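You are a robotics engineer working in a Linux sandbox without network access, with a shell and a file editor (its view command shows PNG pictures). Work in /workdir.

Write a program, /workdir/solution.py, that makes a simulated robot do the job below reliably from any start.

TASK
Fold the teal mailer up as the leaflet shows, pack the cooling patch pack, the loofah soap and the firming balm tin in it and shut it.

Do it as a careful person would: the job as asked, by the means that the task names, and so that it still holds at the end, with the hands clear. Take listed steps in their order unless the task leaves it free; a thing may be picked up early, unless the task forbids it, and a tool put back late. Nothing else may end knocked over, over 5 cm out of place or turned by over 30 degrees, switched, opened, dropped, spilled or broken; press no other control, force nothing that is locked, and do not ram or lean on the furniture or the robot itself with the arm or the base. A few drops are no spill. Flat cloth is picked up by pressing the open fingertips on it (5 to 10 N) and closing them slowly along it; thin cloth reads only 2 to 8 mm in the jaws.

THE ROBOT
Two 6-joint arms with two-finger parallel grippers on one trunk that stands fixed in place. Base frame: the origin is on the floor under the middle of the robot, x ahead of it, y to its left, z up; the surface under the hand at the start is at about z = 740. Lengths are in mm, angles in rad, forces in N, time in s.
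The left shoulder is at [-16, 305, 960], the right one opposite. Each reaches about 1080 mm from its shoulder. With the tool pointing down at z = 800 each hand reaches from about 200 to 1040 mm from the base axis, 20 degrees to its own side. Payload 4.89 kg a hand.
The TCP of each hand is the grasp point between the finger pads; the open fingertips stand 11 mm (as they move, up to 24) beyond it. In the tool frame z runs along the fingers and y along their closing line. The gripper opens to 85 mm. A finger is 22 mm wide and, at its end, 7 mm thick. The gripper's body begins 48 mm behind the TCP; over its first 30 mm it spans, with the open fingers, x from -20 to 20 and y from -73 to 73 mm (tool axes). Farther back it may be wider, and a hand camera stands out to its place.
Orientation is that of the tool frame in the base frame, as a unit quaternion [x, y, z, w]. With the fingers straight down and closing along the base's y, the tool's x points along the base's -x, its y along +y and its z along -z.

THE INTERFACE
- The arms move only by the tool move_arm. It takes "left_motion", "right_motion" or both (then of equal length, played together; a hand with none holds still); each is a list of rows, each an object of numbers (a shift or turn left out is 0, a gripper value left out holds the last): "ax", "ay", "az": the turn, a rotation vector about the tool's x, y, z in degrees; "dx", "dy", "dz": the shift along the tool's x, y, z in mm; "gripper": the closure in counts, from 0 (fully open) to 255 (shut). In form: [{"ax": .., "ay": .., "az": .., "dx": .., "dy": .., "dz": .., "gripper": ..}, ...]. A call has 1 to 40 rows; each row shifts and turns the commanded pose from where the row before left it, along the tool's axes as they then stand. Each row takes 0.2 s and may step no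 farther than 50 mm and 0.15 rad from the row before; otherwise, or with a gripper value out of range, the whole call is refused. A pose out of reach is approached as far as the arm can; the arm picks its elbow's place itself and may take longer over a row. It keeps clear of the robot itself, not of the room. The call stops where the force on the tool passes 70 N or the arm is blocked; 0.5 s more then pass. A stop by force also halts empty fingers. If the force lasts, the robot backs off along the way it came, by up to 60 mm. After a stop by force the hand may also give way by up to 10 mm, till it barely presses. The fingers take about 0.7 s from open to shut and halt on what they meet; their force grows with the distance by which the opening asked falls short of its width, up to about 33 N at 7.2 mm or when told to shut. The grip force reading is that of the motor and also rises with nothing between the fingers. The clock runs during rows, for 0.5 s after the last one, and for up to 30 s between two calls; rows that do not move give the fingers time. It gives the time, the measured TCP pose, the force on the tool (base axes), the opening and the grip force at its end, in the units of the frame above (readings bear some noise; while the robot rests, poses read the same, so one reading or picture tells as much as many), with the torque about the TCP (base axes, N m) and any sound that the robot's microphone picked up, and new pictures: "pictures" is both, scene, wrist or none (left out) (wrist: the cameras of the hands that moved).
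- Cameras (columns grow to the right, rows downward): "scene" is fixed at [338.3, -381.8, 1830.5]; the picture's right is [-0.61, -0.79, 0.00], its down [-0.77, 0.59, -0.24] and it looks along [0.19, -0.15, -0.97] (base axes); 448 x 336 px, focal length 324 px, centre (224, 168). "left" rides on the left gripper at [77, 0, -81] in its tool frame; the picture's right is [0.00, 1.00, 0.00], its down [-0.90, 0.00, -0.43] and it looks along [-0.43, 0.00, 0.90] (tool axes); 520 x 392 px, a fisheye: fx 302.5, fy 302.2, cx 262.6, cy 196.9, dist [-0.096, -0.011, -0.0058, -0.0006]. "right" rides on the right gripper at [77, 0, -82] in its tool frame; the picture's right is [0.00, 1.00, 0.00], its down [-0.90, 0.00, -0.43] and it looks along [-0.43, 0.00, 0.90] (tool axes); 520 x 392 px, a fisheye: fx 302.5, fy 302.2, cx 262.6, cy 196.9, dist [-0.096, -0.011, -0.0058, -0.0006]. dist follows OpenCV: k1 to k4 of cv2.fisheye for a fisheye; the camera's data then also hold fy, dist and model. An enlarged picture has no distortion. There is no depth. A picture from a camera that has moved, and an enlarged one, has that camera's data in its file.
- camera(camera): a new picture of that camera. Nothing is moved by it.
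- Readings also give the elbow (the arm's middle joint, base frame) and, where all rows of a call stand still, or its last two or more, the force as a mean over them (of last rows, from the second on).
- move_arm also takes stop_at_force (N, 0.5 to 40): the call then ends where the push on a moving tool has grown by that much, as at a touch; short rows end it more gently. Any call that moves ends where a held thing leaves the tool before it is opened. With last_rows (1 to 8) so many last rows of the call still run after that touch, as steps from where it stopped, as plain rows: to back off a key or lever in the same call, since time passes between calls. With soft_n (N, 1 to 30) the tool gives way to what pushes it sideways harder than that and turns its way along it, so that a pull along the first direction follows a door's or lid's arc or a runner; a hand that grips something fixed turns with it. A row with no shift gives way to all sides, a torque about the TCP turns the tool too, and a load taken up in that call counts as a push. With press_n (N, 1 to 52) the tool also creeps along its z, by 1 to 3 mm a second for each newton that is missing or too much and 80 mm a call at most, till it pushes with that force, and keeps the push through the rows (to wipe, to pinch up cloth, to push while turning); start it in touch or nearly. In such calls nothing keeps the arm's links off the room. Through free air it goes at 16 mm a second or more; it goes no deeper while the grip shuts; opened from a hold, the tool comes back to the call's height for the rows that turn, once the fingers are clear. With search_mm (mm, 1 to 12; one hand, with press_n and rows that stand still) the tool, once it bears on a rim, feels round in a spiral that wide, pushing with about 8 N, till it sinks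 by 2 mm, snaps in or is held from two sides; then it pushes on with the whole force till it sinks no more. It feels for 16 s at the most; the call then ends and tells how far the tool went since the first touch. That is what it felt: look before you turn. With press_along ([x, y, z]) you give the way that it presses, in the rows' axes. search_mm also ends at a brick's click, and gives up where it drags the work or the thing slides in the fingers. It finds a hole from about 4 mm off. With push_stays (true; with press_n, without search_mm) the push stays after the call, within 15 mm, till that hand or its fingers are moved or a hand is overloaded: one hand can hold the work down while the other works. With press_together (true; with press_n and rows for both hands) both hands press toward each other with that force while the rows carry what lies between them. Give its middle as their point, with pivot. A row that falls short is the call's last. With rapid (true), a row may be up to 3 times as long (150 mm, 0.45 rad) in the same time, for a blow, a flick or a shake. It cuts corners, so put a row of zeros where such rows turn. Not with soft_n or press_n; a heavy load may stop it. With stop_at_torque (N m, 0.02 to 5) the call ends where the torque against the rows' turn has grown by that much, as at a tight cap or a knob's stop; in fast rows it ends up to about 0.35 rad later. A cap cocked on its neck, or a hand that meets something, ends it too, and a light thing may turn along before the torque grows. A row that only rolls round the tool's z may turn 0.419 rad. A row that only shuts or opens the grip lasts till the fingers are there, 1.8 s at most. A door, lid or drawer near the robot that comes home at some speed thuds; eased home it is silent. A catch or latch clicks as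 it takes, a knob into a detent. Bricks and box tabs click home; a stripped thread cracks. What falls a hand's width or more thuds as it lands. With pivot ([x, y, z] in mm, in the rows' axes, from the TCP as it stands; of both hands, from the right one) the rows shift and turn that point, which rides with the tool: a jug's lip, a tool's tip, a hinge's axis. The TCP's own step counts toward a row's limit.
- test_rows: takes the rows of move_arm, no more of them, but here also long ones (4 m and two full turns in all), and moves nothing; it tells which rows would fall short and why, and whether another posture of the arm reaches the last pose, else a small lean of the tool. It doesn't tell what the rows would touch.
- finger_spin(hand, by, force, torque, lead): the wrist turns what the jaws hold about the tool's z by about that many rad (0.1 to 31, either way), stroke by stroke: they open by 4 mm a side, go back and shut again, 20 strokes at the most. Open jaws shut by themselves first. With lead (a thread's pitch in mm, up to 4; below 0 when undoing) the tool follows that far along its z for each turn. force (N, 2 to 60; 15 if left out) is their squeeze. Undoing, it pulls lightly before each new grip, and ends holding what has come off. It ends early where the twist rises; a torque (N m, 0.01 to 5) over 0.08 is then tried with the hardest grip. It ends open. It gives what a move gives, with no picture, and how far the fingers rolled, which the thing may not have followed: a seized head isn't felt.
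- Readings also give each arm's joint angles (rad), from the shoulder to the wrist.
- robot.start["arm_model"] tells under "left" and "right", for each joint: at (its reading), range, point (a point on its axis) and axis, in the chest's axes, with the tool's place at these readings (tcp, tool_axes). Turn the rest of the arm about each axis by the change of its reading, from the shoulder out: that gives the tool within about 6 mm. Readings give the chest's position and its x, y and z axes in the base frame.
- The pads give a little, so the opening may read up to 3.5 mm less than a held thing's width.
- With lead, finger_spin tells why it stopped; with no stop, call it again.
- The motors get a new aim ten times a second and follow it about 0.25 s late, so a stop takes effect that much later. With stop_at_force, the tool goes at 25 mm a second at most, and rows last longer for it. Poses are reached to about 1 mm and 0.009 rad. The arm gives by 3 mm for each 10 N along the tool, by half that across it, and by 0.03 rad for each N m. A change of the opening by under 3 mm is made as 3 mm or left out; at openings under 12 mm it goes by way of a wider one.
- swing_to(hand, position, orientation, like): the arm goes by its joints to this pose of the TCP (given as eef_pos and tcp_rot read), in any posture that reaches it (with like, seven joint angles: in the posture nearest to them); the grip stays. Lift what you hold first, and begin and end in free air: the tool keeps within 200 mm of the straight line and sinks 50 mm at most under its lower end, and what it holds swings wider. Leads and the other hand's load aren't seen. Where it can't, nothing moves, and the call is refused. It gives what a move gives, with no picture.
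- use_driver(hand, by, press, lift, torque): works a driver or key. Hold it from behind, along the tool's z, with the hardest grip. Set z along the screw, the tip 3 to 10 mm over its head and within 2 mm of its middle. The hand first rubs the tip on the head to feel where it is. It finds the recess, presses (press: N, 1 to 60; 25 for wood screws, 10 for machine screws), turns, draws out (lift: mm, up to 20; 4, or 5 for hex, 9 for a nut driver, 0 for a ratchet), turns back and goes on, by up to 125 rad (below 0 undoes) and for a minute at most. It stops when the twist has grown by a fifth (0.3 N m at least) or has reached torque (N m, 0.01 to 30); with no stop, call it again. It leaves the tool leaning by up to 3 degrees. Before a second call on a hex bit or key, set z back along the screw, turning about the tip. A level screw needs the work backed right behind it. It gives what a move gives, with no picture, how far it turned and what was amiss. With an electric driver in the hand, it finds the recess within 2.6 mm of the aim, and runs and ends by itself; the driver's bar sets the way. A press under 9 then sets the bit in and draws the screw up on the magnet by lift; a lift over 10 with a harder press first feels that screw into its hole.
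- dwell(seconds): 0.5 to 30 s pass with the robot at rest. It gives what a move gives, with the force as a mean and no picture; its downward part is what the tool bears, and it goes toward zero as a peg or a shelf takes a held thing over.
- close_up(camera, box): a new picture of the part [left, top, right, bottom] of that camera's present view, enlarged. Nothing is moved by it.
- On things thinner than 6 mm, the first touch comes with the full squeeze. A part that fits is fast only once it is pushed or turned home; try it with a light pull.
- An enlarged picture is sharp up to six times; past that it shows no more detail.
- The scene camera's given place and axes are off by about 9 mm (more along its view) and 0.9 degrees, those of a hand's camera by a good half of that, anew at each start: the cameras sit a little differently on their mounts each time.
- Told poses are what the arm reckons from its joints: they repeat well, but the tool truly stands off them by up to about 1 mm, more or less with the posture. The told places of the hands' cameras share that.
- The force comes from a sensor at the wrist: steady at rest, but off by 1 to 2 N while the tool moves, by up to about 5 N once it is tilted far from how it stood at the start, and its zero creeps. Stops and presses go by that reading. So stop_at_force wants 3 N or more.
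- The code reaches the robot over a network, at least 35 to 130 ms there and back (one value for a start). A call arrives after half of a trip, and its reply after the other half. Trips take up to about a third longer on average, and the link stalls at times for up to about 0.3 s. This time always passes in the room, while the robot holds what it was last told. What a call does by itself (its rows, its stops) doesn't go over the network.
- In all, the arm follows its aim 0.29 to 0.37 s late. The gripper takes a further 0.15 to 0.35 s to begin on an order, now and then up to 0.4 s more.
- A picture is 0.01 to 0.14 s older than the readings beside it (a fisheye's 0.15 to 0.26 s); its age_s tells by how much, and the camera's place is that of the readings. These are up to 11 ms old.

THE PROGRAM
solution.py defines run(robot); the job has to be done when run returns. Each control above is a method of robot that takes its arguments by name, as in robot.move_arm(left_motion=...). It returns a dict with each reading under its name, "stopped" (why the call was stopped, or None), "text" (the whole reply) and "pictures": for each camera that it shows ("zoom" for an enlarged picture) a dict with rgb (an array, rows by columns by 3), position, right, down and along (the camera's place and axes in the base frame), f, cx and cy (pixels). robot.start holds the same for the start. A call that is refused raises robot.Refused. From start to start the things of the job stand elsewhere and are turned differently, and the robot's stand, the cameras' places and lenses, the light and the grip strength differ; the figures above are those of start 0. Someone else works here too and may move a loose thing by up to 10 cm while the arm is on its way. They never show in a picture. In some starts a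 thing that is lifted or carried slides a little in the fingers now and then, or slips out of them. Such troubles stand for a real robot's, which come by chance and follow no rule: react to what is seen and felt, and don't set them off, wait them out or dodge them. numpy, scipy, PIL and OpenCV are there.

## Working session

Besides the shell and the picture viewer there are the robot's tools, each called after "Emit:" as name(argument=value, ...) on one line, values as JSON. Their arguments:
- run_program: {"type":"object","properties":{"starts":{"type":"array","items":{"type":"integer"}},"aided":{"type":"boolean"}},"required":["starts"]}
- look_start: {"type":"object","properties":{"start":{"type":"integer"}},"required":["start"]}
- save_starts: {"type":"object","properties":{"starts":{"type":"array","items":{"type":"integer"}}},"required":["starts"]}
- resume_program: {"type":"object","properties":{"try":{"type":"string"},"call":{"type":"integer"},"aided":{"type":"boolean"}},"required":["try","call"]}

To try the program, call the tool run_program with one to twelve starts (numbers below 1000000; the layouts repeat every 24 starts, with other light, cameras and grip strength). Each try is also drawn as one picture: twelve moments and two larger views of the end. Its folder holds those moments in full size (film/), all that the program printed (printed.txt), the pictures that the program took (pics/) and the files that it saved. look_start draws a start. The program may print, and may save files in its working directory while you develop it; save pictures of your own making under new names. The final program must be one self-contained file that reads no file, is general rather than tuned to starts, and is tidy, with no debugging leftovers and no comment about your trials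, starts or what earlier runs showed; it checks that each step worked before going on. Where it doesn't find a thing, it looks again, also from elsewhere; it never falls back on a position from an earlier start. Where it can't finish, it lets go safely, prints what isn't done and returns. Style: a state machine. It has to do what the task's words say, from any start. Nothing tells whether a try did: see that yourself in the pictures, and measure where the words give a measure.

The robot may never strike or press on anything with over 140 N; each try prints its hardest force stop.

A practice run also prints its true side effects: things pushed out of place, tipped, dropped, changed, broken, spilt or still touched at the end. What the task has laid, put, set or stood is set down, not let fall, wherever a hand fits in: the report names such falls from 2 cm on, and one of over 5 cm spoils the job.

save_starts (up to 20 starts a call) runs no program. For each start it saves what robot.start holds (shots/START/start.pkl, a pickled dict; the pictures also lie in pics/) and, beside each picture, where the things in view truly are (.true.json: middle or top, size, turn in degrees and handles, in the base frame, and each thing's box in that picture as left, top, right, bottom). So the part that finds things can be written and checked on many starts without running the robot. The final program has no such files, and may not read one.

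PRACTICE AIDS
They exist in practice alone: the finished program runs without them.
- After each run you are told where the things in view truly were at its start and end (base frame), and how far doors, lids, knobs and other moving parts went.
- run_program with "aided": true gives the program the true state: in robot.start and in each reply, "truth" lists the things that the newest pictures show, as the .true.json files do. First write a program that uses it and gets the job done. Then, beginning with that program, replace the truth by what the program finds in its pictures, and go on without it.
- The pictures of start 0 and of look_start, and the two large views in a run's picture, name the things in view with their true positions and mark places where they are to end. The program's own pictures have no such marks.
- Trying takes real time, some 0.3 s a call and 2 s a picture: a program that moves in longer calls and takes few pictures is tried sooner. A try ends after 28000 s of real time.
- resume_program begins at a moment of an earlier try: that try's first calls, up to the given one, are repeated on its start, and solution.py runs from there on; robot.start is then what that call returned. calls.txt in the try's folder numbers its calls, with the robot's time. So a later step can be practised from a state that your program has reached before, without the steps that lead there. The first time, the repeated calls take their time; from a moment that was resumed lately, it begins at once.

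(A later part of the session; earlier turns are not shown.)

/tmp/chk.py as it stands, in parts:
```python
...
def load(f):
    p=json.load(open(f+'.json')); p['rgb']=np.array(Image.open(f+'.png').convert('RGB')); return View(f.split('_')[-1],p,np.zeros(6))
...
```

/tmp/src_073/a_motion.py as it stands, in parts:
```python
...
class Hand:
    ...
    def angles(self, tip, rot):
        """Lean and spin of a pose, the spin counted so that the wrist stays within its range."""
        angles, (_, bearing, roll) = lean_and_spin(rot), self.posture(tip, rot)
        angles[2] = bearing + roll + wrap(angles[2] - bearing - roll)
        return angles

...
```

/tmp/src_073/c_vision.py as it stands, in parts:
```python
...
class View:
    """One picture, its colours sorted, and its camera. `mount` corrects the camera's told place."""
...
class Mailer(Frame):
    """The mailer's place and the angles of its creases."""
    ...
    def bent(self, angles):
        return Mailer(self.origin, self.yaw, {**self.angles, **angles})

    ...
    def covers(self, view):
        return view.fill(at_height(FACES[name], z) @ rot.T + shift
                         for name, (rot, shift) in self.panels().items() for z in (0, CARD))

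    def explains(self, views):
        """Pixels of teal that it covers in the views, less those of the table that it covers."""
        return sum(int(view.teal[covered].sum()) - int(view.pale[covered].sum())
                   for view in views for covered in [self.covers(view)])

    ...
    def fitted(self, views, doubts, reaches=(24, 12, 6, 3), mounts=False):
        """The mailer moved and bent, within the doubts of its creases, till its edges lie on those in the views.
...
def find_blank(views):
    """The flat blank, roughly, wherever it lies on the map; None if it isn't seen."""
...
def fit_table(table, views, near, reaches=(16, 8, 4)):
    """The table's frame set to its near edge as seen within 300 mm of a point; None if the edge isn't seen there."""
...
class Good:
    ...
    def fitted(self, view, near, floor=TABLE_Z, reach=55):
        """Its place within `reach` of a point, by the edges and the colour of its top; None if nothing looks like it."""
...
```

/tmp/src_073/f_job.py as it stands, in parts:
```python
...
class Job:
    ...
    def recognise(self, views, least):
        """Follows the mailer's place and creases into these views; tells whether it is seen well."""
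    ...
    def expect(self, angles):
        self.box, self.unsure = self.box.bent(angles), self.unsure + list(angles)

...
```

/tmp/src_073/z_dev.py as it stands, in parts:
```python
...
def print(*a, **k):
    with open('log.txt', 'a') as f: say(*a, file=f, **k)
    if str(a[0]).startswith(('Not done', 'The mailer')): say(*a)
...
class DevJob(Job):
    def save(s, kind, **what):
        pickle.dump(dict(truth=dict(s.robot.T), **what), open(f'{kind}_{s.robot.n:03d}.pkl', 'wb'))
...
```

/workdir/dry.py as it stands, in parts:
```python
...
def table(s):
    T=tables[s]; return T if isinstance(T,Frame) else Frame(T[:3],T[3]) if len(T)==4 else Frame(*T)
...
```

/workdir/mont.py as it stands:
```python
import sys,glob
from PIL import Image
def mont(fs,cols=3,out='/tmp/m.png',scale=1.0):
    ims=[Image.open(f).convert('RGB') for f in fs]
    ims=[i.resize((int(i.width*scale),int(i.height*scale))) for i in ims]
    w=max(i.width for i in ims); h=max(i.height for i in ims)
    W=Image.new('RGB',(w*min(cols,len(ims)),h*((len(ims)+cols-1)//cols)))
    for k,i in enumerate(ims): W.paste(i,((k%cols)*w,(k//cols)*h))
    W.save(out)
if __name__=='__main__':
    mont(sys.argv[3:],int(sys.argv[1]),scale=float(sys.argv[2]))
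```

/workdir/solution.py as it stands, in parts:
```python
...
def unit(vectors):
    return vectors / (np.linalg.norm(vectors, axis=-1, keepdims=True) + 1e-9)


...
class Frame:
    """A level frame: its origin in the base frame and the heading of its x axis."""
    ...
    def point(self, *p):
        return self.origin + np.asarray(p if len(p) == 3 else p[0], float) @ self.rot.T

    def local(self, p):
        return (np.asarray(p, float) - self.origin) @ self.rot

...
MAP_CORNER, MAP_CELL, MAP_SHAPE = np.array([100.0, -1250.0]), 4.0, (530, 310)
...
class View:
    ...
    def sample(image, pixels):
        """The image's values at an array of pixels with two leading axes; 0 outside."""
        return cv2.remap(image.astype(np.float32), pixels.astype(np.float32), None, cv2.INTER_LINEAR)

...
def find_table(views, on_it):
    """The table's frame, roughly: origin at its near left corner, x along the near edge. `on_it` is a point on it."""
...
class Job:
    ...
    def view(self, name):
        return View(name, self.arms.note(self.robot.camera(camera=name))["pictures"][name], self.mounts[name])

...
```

View /tmp/m.png

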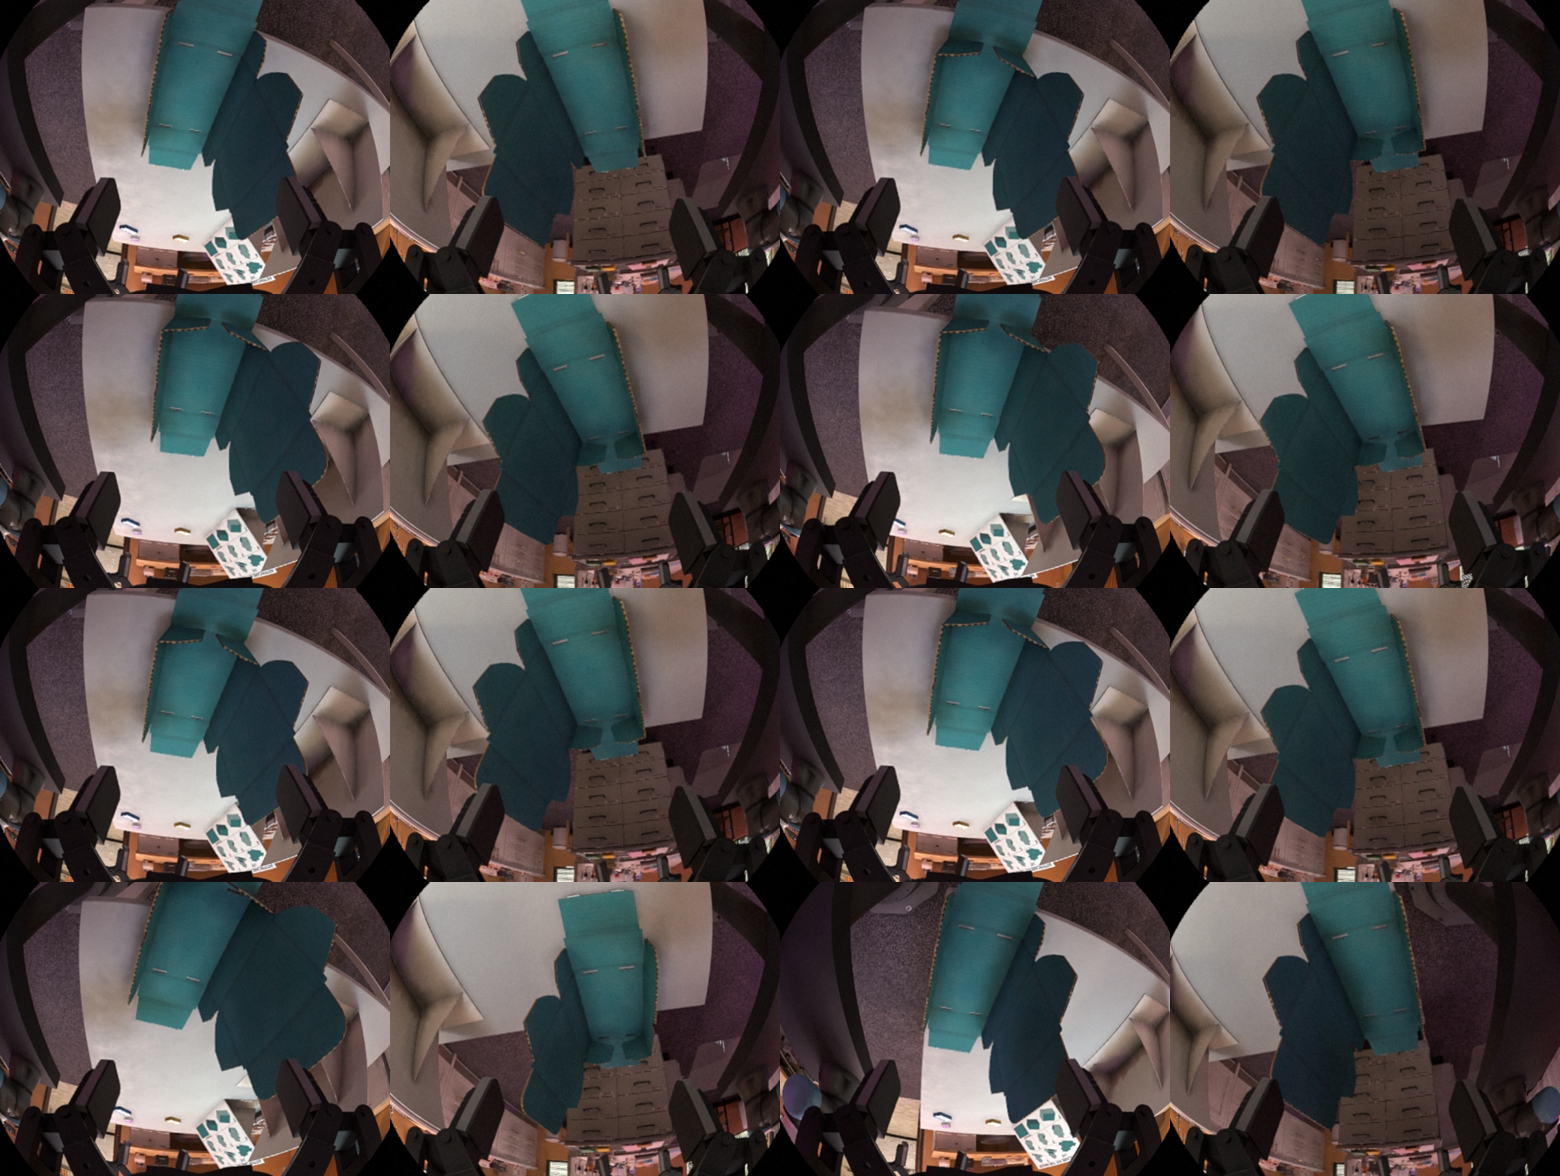

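```bash
cd /workdir && cat > /tmp/rp.py <<'EOF'
import sys,json,glob,numpy as np
sys.path.insert(0,'/workdir')
from PIL import Image
import importlib, solution as S
np.set_printoptions(precision=1,suppress=True,linewidth=200)
D='/workdir/runs/073_start163/pics/'
mounts={'left':np.zeros(6),'right':np.zeros(6)}
def V(f):
    p=json.load(open(D+f+'.json')); p['rgb']=np.array(Image.open(D+f+'.png').convert('RGB')); n=f.split('_')[1]
    return S.View(n,p,mounts[n])
for h,fs in (('right',['007_right','009_right','012_right']),('left',['083_left','085_left','087_left'])):
    vs=[V(f) for f in fs]; b=S.find_blank(vs).fitted(vs,{},mounts=True); mounts[h]=vs[0].mount; print(h,mounts[h],b.agreeing,b.agreement)
class J(S.Job):
    def __init__(s): s.unsure=[]; s.fast={}; s.box=None
j=J(); j.box=b
def see(a,c):
    vs=[V(f'{a:03d}_left'),V(f'{c:03d}_right')]
    ok=j.recognise(vs,130); x=j.box
    print(a,ok,x.origin[:2],round(x.yaw,1),x.agreeing,round(x.agreement,2),{k:round(v) for k,v in x.angles.items() if abs(v)>3}); return vs
if __name__=='__main__':
    see(90,91); j.expect({'back wall':39}); see(106,107); j.expect({'front wall':82}); see(121,122); j.expect({'back wall':82,'lid':j.box.angles['lid']}); see(139,140)
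    j.box=S.Mailer((540,-60),-90,j.box.angles); see(150,151)
    j.expect({'left front ear':78,'left back ear':78})
    import pickle; pickle.dump((j.box.origin,j.box.yaw,j.box.angles,mounts),open('/tmp/st.pkl','wb'))
    box=j.box; vs=see(169,170)
    for ear in ('left front ear','left back ear'):
        bb=j.box.bent({'left front ear':78,'left back ear':78})
        print(ear,[[bb.bent({ear:a}).explains([v])-bb.explains([v]) for a in range(0,121,8)] for v in vs])
    out=[]
    for v in vs:
        im=v.picture['rgb'].copy(); m=np.zeros_like(im); m[v.teal]=(0,255,0); m[v.pale]=(255,255,255); c=bb.covers(v); m[c,0]=m[c,0]//2+127
        out.append(np.hstack([im,m]))
    Image.fromarray(np.vstack(out)).save('/tmp/m.png')
EOF
python3 /tmp/rp.py
```

```text
right [ 1.8 -1.7 12.9 -0.2 -0.5 -0.3] 594 0.9674267100977199
left [ 0.   7.   4.1 -0.2  0.   0. ] 557 0.9771929824561404
90 True [390.1 -41.1] -90.5 391 0.97 {}
106 True [389.1 -42.5] -91.5 337 0.97 {'back wall': 37}
121 True [388.7 -42.4] -91.6 244 0.98 {'front wall': 82, 'back wall': 36}
139 True [388.6 -42.5] -91.7 223 0.92 {'front wall': 84, 'back wall': 82, 'left front ear': -3, 'right front ear': -4}
150 True [521.  -34.8] -89.9 222 0.93 {'front wall': 84, 'back wall': 79, 'left front ear': -4, 'right front ear': -4}
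169 True [521.6 -34.8] -90.1 267 0.91 {'front wall': 82, 'back wall': 78, 'left front ear': 85, 'left back ear': 82, 'right front ear': -5}
left front ear [[-175, -19, 0, 0, 0, 0, 0, 0, 0, 0, 0, 0, 0, 0, 0, 0], [-1, 0, -1, 0, 0, 0, 0, 0, 0, 0, 0, 0, 0, 0, 0, -2]]
left back ear [[-1145, -935, -720, -506, -307, -149, -45, 1, 0, 0, 0, 1, 1, 1, 1, 1], [-26, -5, 0, 4, 3, 3, 4, 4, 4, 1, 0, -1, -12, -27, -50, -80]]
```

View /tmp/m.png

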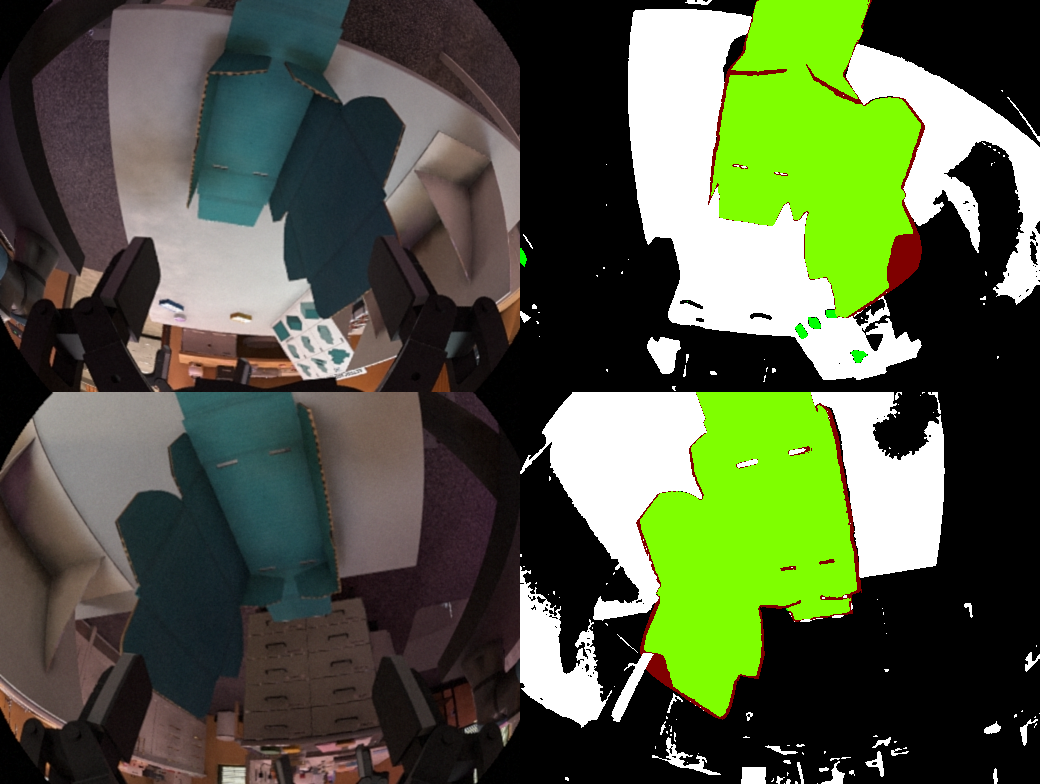

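```bash
cd /workdir && for f in 139_left 140_right 150_left 151_right 169_left 170_right 187_left 188_right 200_left 201_right 211_left 212_right 224_left 225_right 237_left 238_right; do python3 -c "
import json;p=json.load(open('runs/073_start163/pics/$f.json'));print('$f',p['position'],p['along'])"; done; grep -n "^def perch" -A14 src/e_poses.py; ls runs/073_start163 runs/073_start163/film
```

```text
139_left [344.9, 185.2, 1049.4] [0.1784, -0.7398, -0.6487]
140_right [332.9, -265.5, 1051.2] [0.2185, 0.7308, -0.6467]
150_left [470.6, 191.1, 1048.6] [0.1997, -0.7371, -0.6455]
151_right [471.6, -259.9, 1050.9] [0.1982, 0.7392, -0.6437]
169_left [470.9, 191.2, 1048.2] [0.2002, -0.7384, -0.6439]
170_right [471.0, -259.4, 1051.3] [0.2014, 0.7385, -0.6434]
187_left [471.0, 191.8, 1050.2] [0.1992, -0.7395, -0.6431]
188_right [472.3, -260.2, 1051.0] [0.1999, 0.7377, -0.6448]
200_left [464.5, 218.4, 1051.1] [0.2441, -0.7224, -0.6469]
201_right [494.2, -232.6, 1050.8] [0.1504, 0.7495, -0.6447]
211_left [471.3, 190.6, 1050.8] [0.1913, -0.7397, -0.6451]
212_right [470.1, -260.6, 1051.2] [0.2001, 0.7401, -0.642]
224_left [470.0, 193.0, 1050.5] [0.1996, -0.7413, -0.6408]
225_right [471.5, -260.6, 1050.9] [0.2009, 0.7382, -0.644]
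237_left [468.6, 218.5, 1050.0] [0.2248, -0.7331, -0.6419]
238_right [485.5, -234.3, 1050.9] [0.1759, 0.7472, -0.6408]
46:def perch(box, hand, swung=0.0):
47-    """Where a hand waits between steps and looks at the mailer."""
48-    return sighting(box.point(0, 10, 50), box.yaw - 90 + (75 + swung) * hand.side, 42, 350)
49-
50-
51-def over_box(box):
52-    return sighting(box.point(0, 0, 20), box.yaw - 90, 21, 245)
53-
54-
55-def beside(box, side):
56-    return box.pose((230 * side, -30, 175), tool(25 * side, 0, 30 * side))
57-
58-
59-def pinning(box, x, y, z, rot):
60-    return box.pose(against((x, y, z), UP, rot), rot)
runs/073_start163:
calls.txt
film
film.png
pics
printed.txt
solution.py

runs/073_start163/film:
00_0s.png
01_23s.png
02_46s.png
03_69s.png
04_104s.png
05_134s.png
06_161s.png
07_202s.png
08_254s.png
09_317s.png
10_395s.png
11_479s.png
```

```bash
cd /workdir && cat > /tmp/tb.py <<'EOF'
import sys,json,glob,os,numpy as np
sys.path.insert(0,'/workdir')
from PIL import Image
import solution as S
np.set_printoptions(precision=1,suppress=True,linewidth=200)
def V(D,f,mount=None):
    p=json.load(open(D+f+'.json')); p['rgb']=np.array(Image.open(D+f+'.png').convert('RGB')); n=f.split('_')[1]
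    return S.View(n,p,np.zeros(6) if mount is None else mount)
if __name__=='__main__':
  rows=[]
  for d in sorted(glob.glob('/workdir/runs/07[13]_start*')+glob.glob('/workdir/runs/06[48]_start*')):
    D=d+'/pics/'; n=int(d.split('start')[1])
    vs=[V(D,f) for f in ('001_scene','002_left','003_right')]
    b=S.find_blank(vs); t=S.find_table(vs,b.point(0,55,0))
    rows.append((n%24,n,t.origin[:2],t.yaw))
  for r in sorted(rows,key=lambda r:r[:2]): print(*r)
EOF
python3 /tmp/tb.py
```

```text
0 120 [318.2  99.6] -90.0
0 144 [326.2  99.6] -90.0
1 121 [266.  258.7] -45.0
1 145 [247.8 265.5] -45.0
2 122 [426.1  51.1] -91.0
2 146 [417.4  51.3] -90.0
3 123 [225.9 150.8] -45.0
3 147 [228.1 159.3] -45.0
4 124 [379.9   2.7] -91.0
4 148 [354.9  -4.1] -89.0
5 125 [-14.  458.2] -45.0
5 149 [187.9 268.3] -45.0
6 126 [322.2 103.6] -90.0
6 150 [318.2  95.6] -90.0
7 127 [196.3 256.6] -45.0
7 151 [221.8 234.5] -45.0
8 128 [205.3 162.9] -45.0
8 152 [193.9 191.9] -45.0
9 129 [182.8 403.6] -45.0
9 153 [171. 420.] -45.0
10 130 [183.  321.3] -44.0
10 154 [183.8 338.5] -45.0
11 131 [311.  105.4] -90.0
11 155 [320.3  97. ] -90.0
12 132 [209.8 238.5] -46.0
12 156 [221.8 229.5] -45.0
13 133 [318.7 103.7] -90.0
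13 157 [302.7 103.7] -90.0
14 134 [255.7 399.7] -45.0
14 158 [269.4 403.7] -45.0
15 135 [429.4 161.7] -92.0
15 159 [420.4 137.5] -90.0
16 136 [320.3 101. ] -90.0
16 160 [313.4 112.7] -90.0
17 137 [280.6 305.9] -45.0
17 161 [290.2 314.9] -47.0
18 138 [317.  102.6] -90.0
18 162 [319.7 107. ] -90.0
19 139 [327.  102.6] -90.0
19 163 [325.3 155.2] -92.0
20 140 [224.  427.5] -45.0
20 164 [212.3 433.8] -44.0
21 141 [189.6 188.1] -44.0
21 165 [186.3 194.7] -45.0
22 142 [194.5 198.4] -46.0
22 166 [187.9 204.9] -45.0
23 143 [322.2 107.8] -91.0
23 167 [326.7 131.8] -91.0
```

```bash
cd /workdir && for r in 073_start163 073_start159 073_start167 064_start125 073_start156 073_start158; do ls runs/$r/pics | grep png | sed -n 4,12p | tr '\n' ' '; echo; done; python3 mont.py 4 0.75 runs/073_start163/pics/{001_scene,002_left,003_right,014_right}.png runs/073_start159/pics/{001_scene,002_left,003_right,014_right}.png runs/073_start156/pics/{001_scene,002_left,003_right,014_right}.png runs/073_start158/pics/{001_scene,002_left,003_right,014_right}.png
```

```text
001_scene.png 002_left.png 003_right.png 007_right.png 009_right.png 012_right.png 014_right.png 017_right.png 030_right.png 
001_scene.png 002_left.png 003_right.png 007_right.png 009_right.png 012_right.png 014_right.png 017_right.png 030_right.png 
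001_scene.png 002_left.png 003_right.png 007_right.png 009_right.png 012_right.png 014_right.png 017_right.png 031_right.png 
001_scene.png 002_left.png 003_right.png 007_right.png 009_right.png 012_right.png 015_right.png 019_left.png 034_right.png 
001_scene.png 002_left.png 003_right.png 007_right.png 009_right.png 012_right.png 014_right.png 018_left.png 031_left.png 
001_scene.png 002_left.png 003_right.png 007_right.png 009_right.png 012_right.png 014_right.png 018_left.png 031_left.png 
```

View /tmp/m.png

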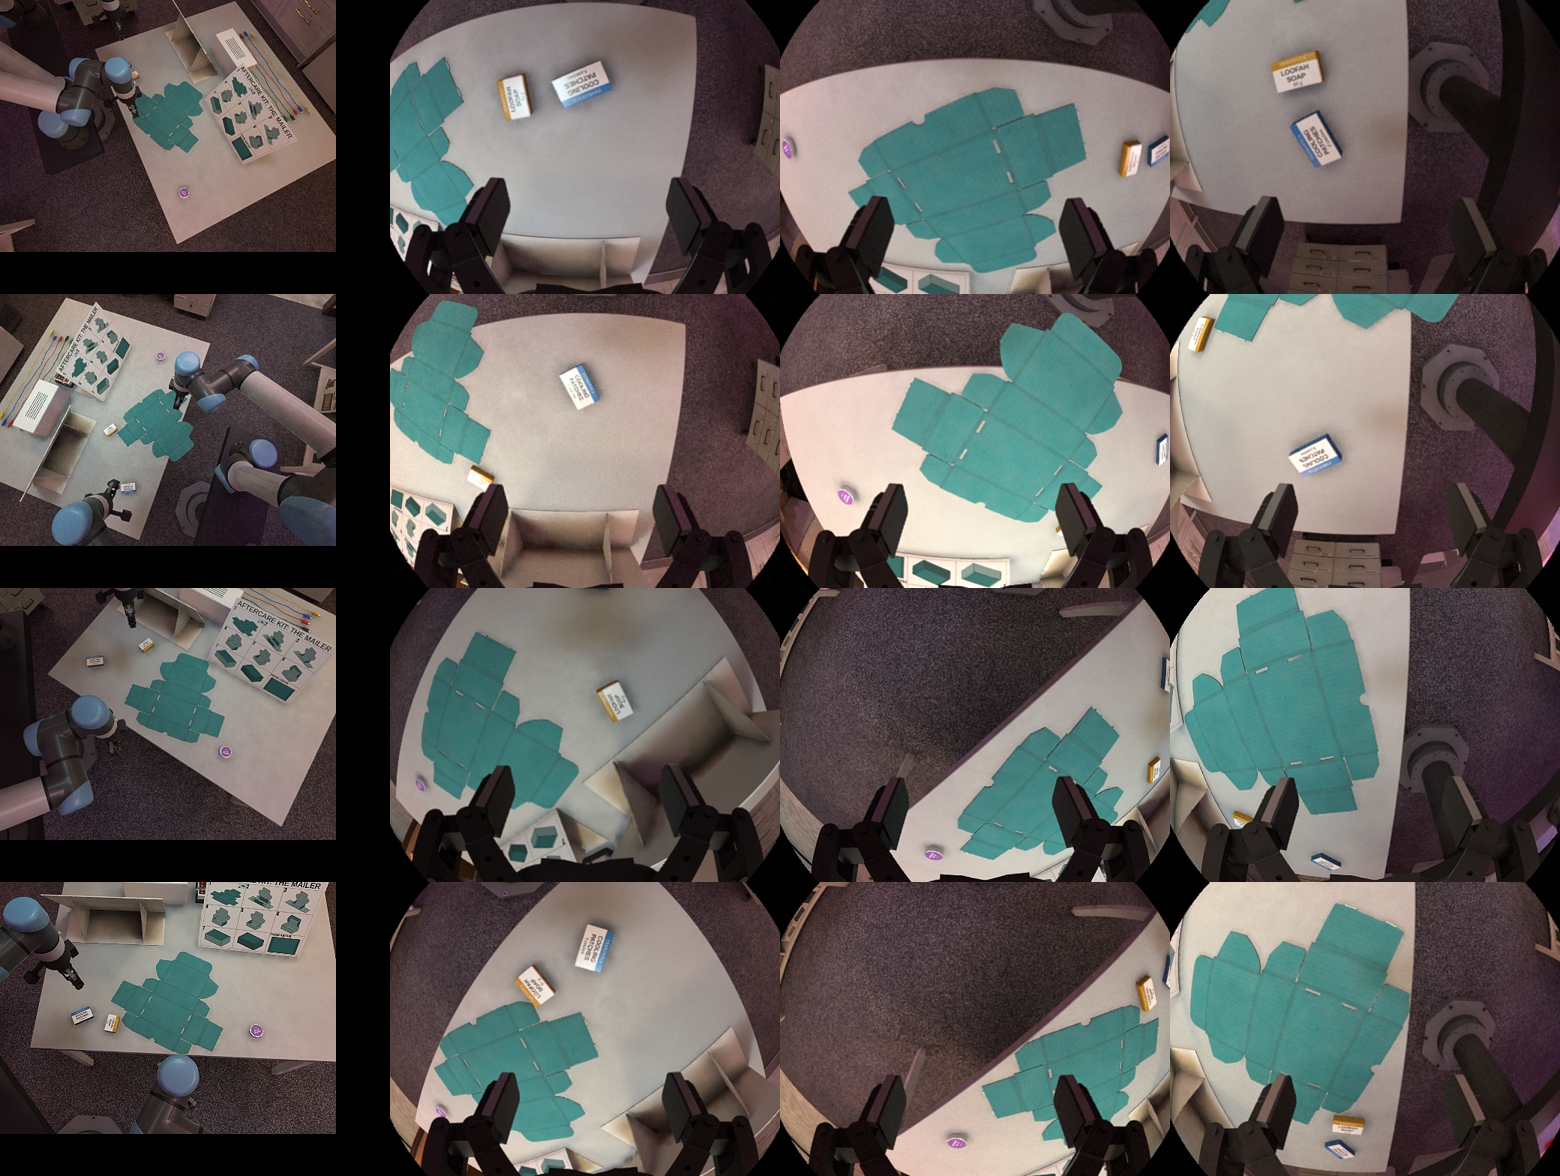

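```bash
cd /workdir && cat > /tmp/te.py <<'EOF'
import sys,json,glob,os,pickle,numpy as np
sys.path.insert(0,'/workdir'); sys.path.insert(0,'/tmp')
from tb import V,S
from multiprocessing import Pool
def prep(d):
    D=d+'/pics/'; n=int(d.split('start')[1])
    fs=sorted(os.path.basename(f)[:-4] for f in glob.glob(D+'*.png')); fs=[f for f in fs if not f.startswith('000')]
    vs=[V(D,f) for f in fs[:3]]
    b=S.find_blank(vs); t=S.find_table(vs,b.point(0,55,0))
    cal=[V(D,f) for f in fs[3:6]]; S.find_blank(cal).fitted(cal,{},mounts=True); m=cal[0].mount
    e=V(D,fs[6],m); along=e.axes[2]; near=e.position+along*(740-e.position[2])/along[2]
    t2=S.fit_table(t,[e],near)
    return n,D,fs[:7],m,(t.origin,t.yaw),t2 and (t2.origin,t2.yaw)
if __name__=='__main__':
    ds=sorted(glob.glob('/workdir/runs/07[13]_start*')+glob.glob('/workdir/runs/06[48]_start*'))
    with Pool(4) as p: r=p.map(prep,ds)
    pickle.dump(r,open('/tmp/te.pkl','wb')); print([x[0] for x in r if x[5] is None])
EOF
nproc; OMP_NUM_THREADS=1 python3 /tmp/te.py; grep -n "^def rises" -B22 -A32 src/c_vision.py | head -80
```

```text
2
[]
213-        best = max(best, (score, cell, yaw))
214-    return Mailer(MAP_CORNER + MAP_CELL * np.array(best[1]), best[2]) if best[0] > 0.55 * blank.sum() else None
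215-
216-
217-def find_table(views, on_it):
218-    """The table's frame, roughly: origin at its near left corner, x along the near edge. `on_it` is a point on it."""
219-    seen = sum(view.from_above(np.ones(view.teal.shape)) for view in views)
220-    top = sum(view.from_above(view.pale | view.teal) for view in views)
221-    level = np.where(seen > 0.5, 2 * (top > 0.4 * seen) - 1, 0).astype(np.float32)
222-    along, depths, best = np.arange(-900, 500, MAP_CELL), np.arange(-520, 440, MAP_CELL), (-np.inf,)
223-    for yaw in range(-130, 0):
224-        frame = Frame(on_it, yaw)
225-        grid = frame.origin[:2] + along[:, None] * frame.rot[:2, 0] + depths[:, None, None] * frame.rot[:2, 1]
226-        strip = View.sample(level, (grid - MAP_CORNER) / MAP_CELL)
227-        rise = rises(strip[:, np.abs(along) < 500].sum(1)) * (depths < 0)
228-        best = max(best, (rise.max(), yaw, rise.argmax(), strip), key=lambda found: found[0])
229-    strength, yaw, row, strip = best
230-    rise = rises(strip[row + 4:row + 100].sum(0)) * (along < -100)
231-    corner = along[rise.argmax()] if rise.max() > 250 else along[0]
232-    return Frame(Frame(on_it, yaw).point(corner, depths[row], 0), yaw) if strength > 600 else None
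233-
234-
235:def rises(values, width=5):
236-    return np.convolve(values, [1] * width + [0] + [-1] * width, "same")
237-
238-
239-def fit_table(table, views, near, reaches=(16, 8, 4)):
240-    """The table's frame set to its near edge as seen within 300 mm of a point; None if the edge isn't seen there."""
241-    middle = table.local(near)[0]
242-    points = np.array([(x, 0, 0) for x in np.arange(max(middle - 300, 20), middle + 300, 6.0)])
243-
244-    def frame(v):
245-        return Frame(Frame(table.point(middle, v[0], 0), table.yaw + v[1]).point(-middle, 0, 0), table.yaw + v[1])
246-
247-    def misses(v):
248-        return np.concatenate([((view.pixels(frame(v).point(points[found])) - seen[found]) * normals[found]).sum(1)
249-                               for view, (found, normals, seen) in zip(views, edges)])
250-
251-    values = np.zeros(2)
252-    for reach in reaches:
253-        edges = []
254-        for view in views:
255-            pixels = view.pixels(frame(values).point(points))
256-            normals = unit(view.pixels(frame(values).point(points + (1, 0, 0))) - pixels)[:, ::-1] * (1, -1)
257-            normals *= np.sign(((view.pixels(frame(values).point(points - (0, 1, 0))) - pixels) * normals).sum(1))[:, None]
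258-            offsets, fall = view.step_down(view.rgb[..., 1], pixels, normals, reach, lambda lines: (
259-                (view.sample(view.pale, lines[:, :-12]) > 0.5) & (view.sample(view.teal, lines[:, 12:]) < 0.5)))
260-            edges.append((fall > 0.2 * view.bright, normals, pixels + offsets[:, None] * normals))
261-        values = improve(misses, values, np.zeros(2), np.array([30.0, 3.0]), reach / 3)
262-    return frame(values) if (np.abs(misses(values)) < 1.5).sum() >= 20 else None
263-
264-
265-class Good:
266-    """One of the things to be packed. A carton's top has a band of its colour along one edge; the tin's is all colour."""
267-
```

```bash
cd /workdir && cat > /tmp/te2.py <<'EOF'
import sys,pickle,numpy as np,cv2
sys.path.insert(0,'/workdir'); sys.path.insert(0,'/tmp')
from tb import V,S
from solution import *
CH={12:(803,422),14:(839,598),17:(874,492),20:(803,634),21:(768,386),22:(768,386),13:(866,-170),16:(866,-170),18:(866,-170),23:(866,-170)}
def ends(table,view):
    along, depths = np.arange(-300, 500, MAP_CELL), np.arange(16, 400, MAP_CELL)
    grid = table.point(np.stack([*np.meshgrid(along, depths), np.zeros((len(depths), len(along)))], -1))
    pixels = view.pixels(grid)
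    top = view.sample(view.pale | view.teal, pixels); off = view.sample(np.ones(view.pale.shape), pixels) - top
    box=lambda im: cv2.blur(im,(8,1))
    steep = unit(view.position - grid)[..., 2] * 300 / np.linalg.norm(view.position - grid, axis=-1)
    edge = np.roll(box(top), -4, 1) * np.roll(box(off), 4, 1)
    edge[:, :8]=0; edge[:, -8:]=0
    sc=(edge*steep).sum(0); k=sc.argmax()
    return along[k], edge[:,k].sum(), sc[k], sc
rs=pickle.load(open('/tmp/te.pkl','rb'))
for n,D,fs,m,t0,t in sorted(rs,key=lambda r:(r[0]%24,r[0])):
    t=Frame(*t); vs=[V(D,f,m if 'right' in f else None) for f in fs]
    e=[ends(t,v) for v in vs]
    tr=''
    if n%24 in CH: tr=round(t.local((*CH[n%24],740))[0]-270)
    tot=sum(x[3] for x in e[1:]); k=tot.argmax(); x=-300+4*k
    print(n%24,n,'true',tr,'| sum',x,round(tot[k]),t.point(x,0,0)[:2].round(),'|',' '.join(f'{a:.0f}({c:.0f},{s:.0f})' for a,c,s,_ in e))
EOF
python3 /tmp/te2.py
```

```text
0 120 true  | sum 12 74 [319.  88.] | 0(52,12) 16(80,52) 236(12,4) 208(13,5) 404(11,6) 236(13,5) 0(70,26)
0 144 true  | sum 4 90 [321.  96.] | -8(28,6) 4(86,55) 260(9,2) 192(14,5) 4(34,6) 232(14,6) 4(75,29)
1 121 true  | sum 0 33 [262. 255.] | 4(41,10) 0(16,11) 200(20,7) 316(5,3) 0(59,11) 216(16,7) 0(69,10)
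1 145 true  | sum 8 34 [260. 266.] | 0(46,9) 8(22,14) 236(11,3) 332(5,3) 8(50,10) 228(16,7) 12(73,11)
2 122 true  | sum 4 106 [418.  47.] | 8(76,18) 8(91,59) 412(28,12) 92(17,7) 4(56,12) 376(11,6) 4(69,26)
2 146 true  | sum 4 94 [425.  47.] | 0(66,14) 8(83,43) 0(72,15) 88(19,7) 0(58,12) 352(10,5) 4(69,25)
3 123 true  | sum -4 53 [224. 154.] | 20(63,14) 4(32,21) -4(46,14) 460(0,0) -4(53,10) 268(16,8) -8(83,14)
3 147 true  | sum 4 34 [230. 156.] | 0(80,16) 264(8,5) 12(23,7) 464(1,1) 0(68,12) 268(15,8) 4(77,13)
4 124 true  | sum 4 105 [372.  -1.] | 16(83,17) 4(89,69) 288(14,3) 464(0,0) -4(52,9) 288(12,6) 4(70,27)
4 148 true  | sum 4 93 [368.  -8.] | -4(83,19) 4(90,56) -4(30,6) 464(1,0) -4(45,8) 288(12,7) 0(72,28)
5 125 true  | sum 284 12 [189. 259.] | 440(8,2) 288(7,4) 464(4,1) -300(0,0) 280(36,6) 456(9,3) 356(30,5)
5 149 true  | sum 348 25 [434.  23.] | 4(44,10) 348(13,11) 140(29,8) 348(7,4) 268(20,7) 268(14,6) 440(11,4)
6 126 true  | sum 0 82 [323. 104.] | 20(91,17) 0(85,51) 432(7,3) 188(18,7) 4(46,8) 464(14,7) 4(74,28)
6 150 true  | sum 0 74 [321.  96.] | 8(41,10) 4(73,43) 428(7,3) 176(21,8) -8(51,9) 448(16,8) -4(76,29)
7 127 true  | sum 336 41 [435.  20.] | 0(37,7) 4(51,28) 340(22,8) 460(0,0) 336(27,13) 336(17,10) 332(22,7)
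7 151 true  | sum 304 45 [436.  19.] | 0(78,19) 312(19,16) 192(13,4) 464(1,1) 300(27,12) 300(17,10) 296(25,7)
8 128 true  | sum 296 33 [419. -42.] | 4(84,17) 272(12,10) 188(28,7) 436(1,1) -32(52,10) 304(9,6) 296(25,8)
8 152 true  | sum 8 40 [198. 185.] | 0(77,17) 8(45,32) 92(27,8) 464(1,1) 332(21,10) 332(10,6) 328(29,10)
9 129 true  | sum 264 23 [373. 220.] | 0(51,9) 16(37,17) 272(17,5) 176(19,7) 260(16,6) 456(15,8) 176(23,4)
9 153 true  | sum 292 26 [377. 213.] | 4(77,14) 32(37,17) 244(4,1) 236(18,8) 24(48,8) 284(13,6) 280(16,4)
10 130 true  | sum 336 35 [431.  94.] | -4(53,10) 8(29,15) 64(27,8) 236(6,2) 332(20,8) 336(15,8) 332(16,5)
10 154 true  | sum 0 32 [183. 338.] | 8(47,9) 0(57,27) 344(17,6) 252(6,3) 344(20,8) 348(16,9) 348(23,6)
11 131 true  | sum 8 87 [320.  97.] | 0(75,16) 8(87,54) 264(16,5) 208(19,7) 388(14,7) 456(16,8) 8(72,27)
11 155 true  | sum 0 81 [319.  97.] | 12(27,6) 4(86,50) 436(14,7) 196(14,5) 384(17,8) 252(13,6) -4(73,28)
12 132 true 18 | sum 352 31 [462.  -7.] | 4(88,16) 20(26,16) 120(15,4) 352(12,7) 20(47,9) 348(13,6) 172(29,6)
12 156 true 3 | sum 336 35 [461.  -6.] | 0(93,16) 8(21,11) 68(21,7) 336(12,7) 8(52,10) 336(13,6) 336(21,6)
13 133 true 0 | sum 8 73 [322.  96.] | -4(61,12) 8(81,43) 368(11,4) 208(20,7) 368(17,7) 368(10,4) 4(73,28)
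13 157 true 5 | sum 8 70 [319.  96.] | 4(83,17) 12(71,41) 364(10,3) 232(23,9) 372(19,8) 364(10,4) 4(70,26)
14 134 true 3 | sum 0 41 [260. 404.] | 4(78,18) 0(35,26) 328(17,7) 172(24,11) -8(58,9) 332(15,10) -8(61,9)
14 158 true -11 | sum -4 58 [269. 409.] | 8(77,16) -4(67,37) 324(18,8) 176(24,12) -4(57,9) 320(16,11) -4(77,12)
15 135 true  | sum 12 77 [422. 150.] | 8(43,7) 12(85,42) 452(31,12) 196(29,11) 12(40,6) 460(22,10) 16(60,22)
15 159 true  | sum 0 64 [421. 137.] | 4(48,12) 0(85,45) 464(10,3) 176(30,11) 368(10,5) 444(19,9) -16(70,23)
16 136 true 3 | sum 0 74 [320. 101.] | 104(29,6) 0(93,45) 464(17,7) 156(25,9) 432(11,6) 456(27,14) 4(67,25)
16 160 true 9 | sum 0 67 [323. 113.] | 0(72,15) 0(84,44) 436(28,14) 204(27,10) 8(51,9) 464(24,12) 16(68,26)
17 137 true 25 | sum 16 56 [290. 293.] | 4(41,7) 20(43,27) 16(20,5) 228(14,7) 16(66,11) 288(10,6) 12(87,14)
17 161 true 15 | sum 12 46 [296. 303.] | 12(15,3) 16(31,25) 56(22,6) 224(18,8) 12(57,10) 288(11,6) 8(81,13)
18 138 true 6 | sum 0 77 [317. 103.] | 8(53,10) 0(78,41) 424(24,12) 204(9,3) -4(39,7) 272(8,4) 4(69,27)
18 162 true 0 | sum 0 90 [324. 107.] | 36(68,13) 0(83,57) 432(25,11) 224(8,3) 4(42,7) 268(10,4) 8(71,27)
19 139 true  | sum 4 78 [320.  99.] | 60(46,11) 4(70,42) 316(17,7) 188(5,2) 316(20,9) 316(16,9) 4(73,28)
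19 163 true  | sum 56 90 [321.  99.] | 8(76,11) 56(81,49) 464(26,11) 264(9,4) 364(23,10) 368(16,9) 56(76,31)
20 140 true -5 | sum -8 29 [223. 438.] | 4(90,12) -8(31,21) 32(25,6) 180(25,10) -20(49,8) 432(12,5) 68(30,5)
20 164 true 12 | sum 0 45 [217. 439.] | 24(88,10) 0(62,35) 340(12,4) 196(27,11) 4(52,8) 344(10,5) 340(18,5)
21 141 true 2 | sum 352 32 [441. -59.] | 32(63,14) 0(20,9) 8(34,10) 464(0,0) 348(16,7) 348(12,7) 348(22,8)
21 165 true 6 | sum 356 29 [438. -57.] | 12(47,6) 0(32,18) 108(24,7) 456(0,0) 348(17,7) 356(12,7) 352(21,7)
22 142 true 5 | sum 8 31 [194. 186.] | 12(43,9) 8(45,27) 260(20,6) 464(0,0) 464(14,7) 316(16,7) 168(34,8)
22 166 true 9 | sum 328 22 [417. -30.] | 4(59,12) 192(13,11) 192(26,8) 464(0,0) 444(14,7) 324(19,8) 8(32,5)
23 143 true 8 | sum 8 80 [320. 100.] | 16(76,15) 4(75,45) 416(28,10) 384(0,0) 388(13,5) 324(12,5) 8(71,28)
23 167 true 32 | sum 32 77 [322. 100.] | 4(86,13) 36(71,42) 28(27,5) -300(0,0) 20(44,6) 264(13,4) 32(72,28)
```

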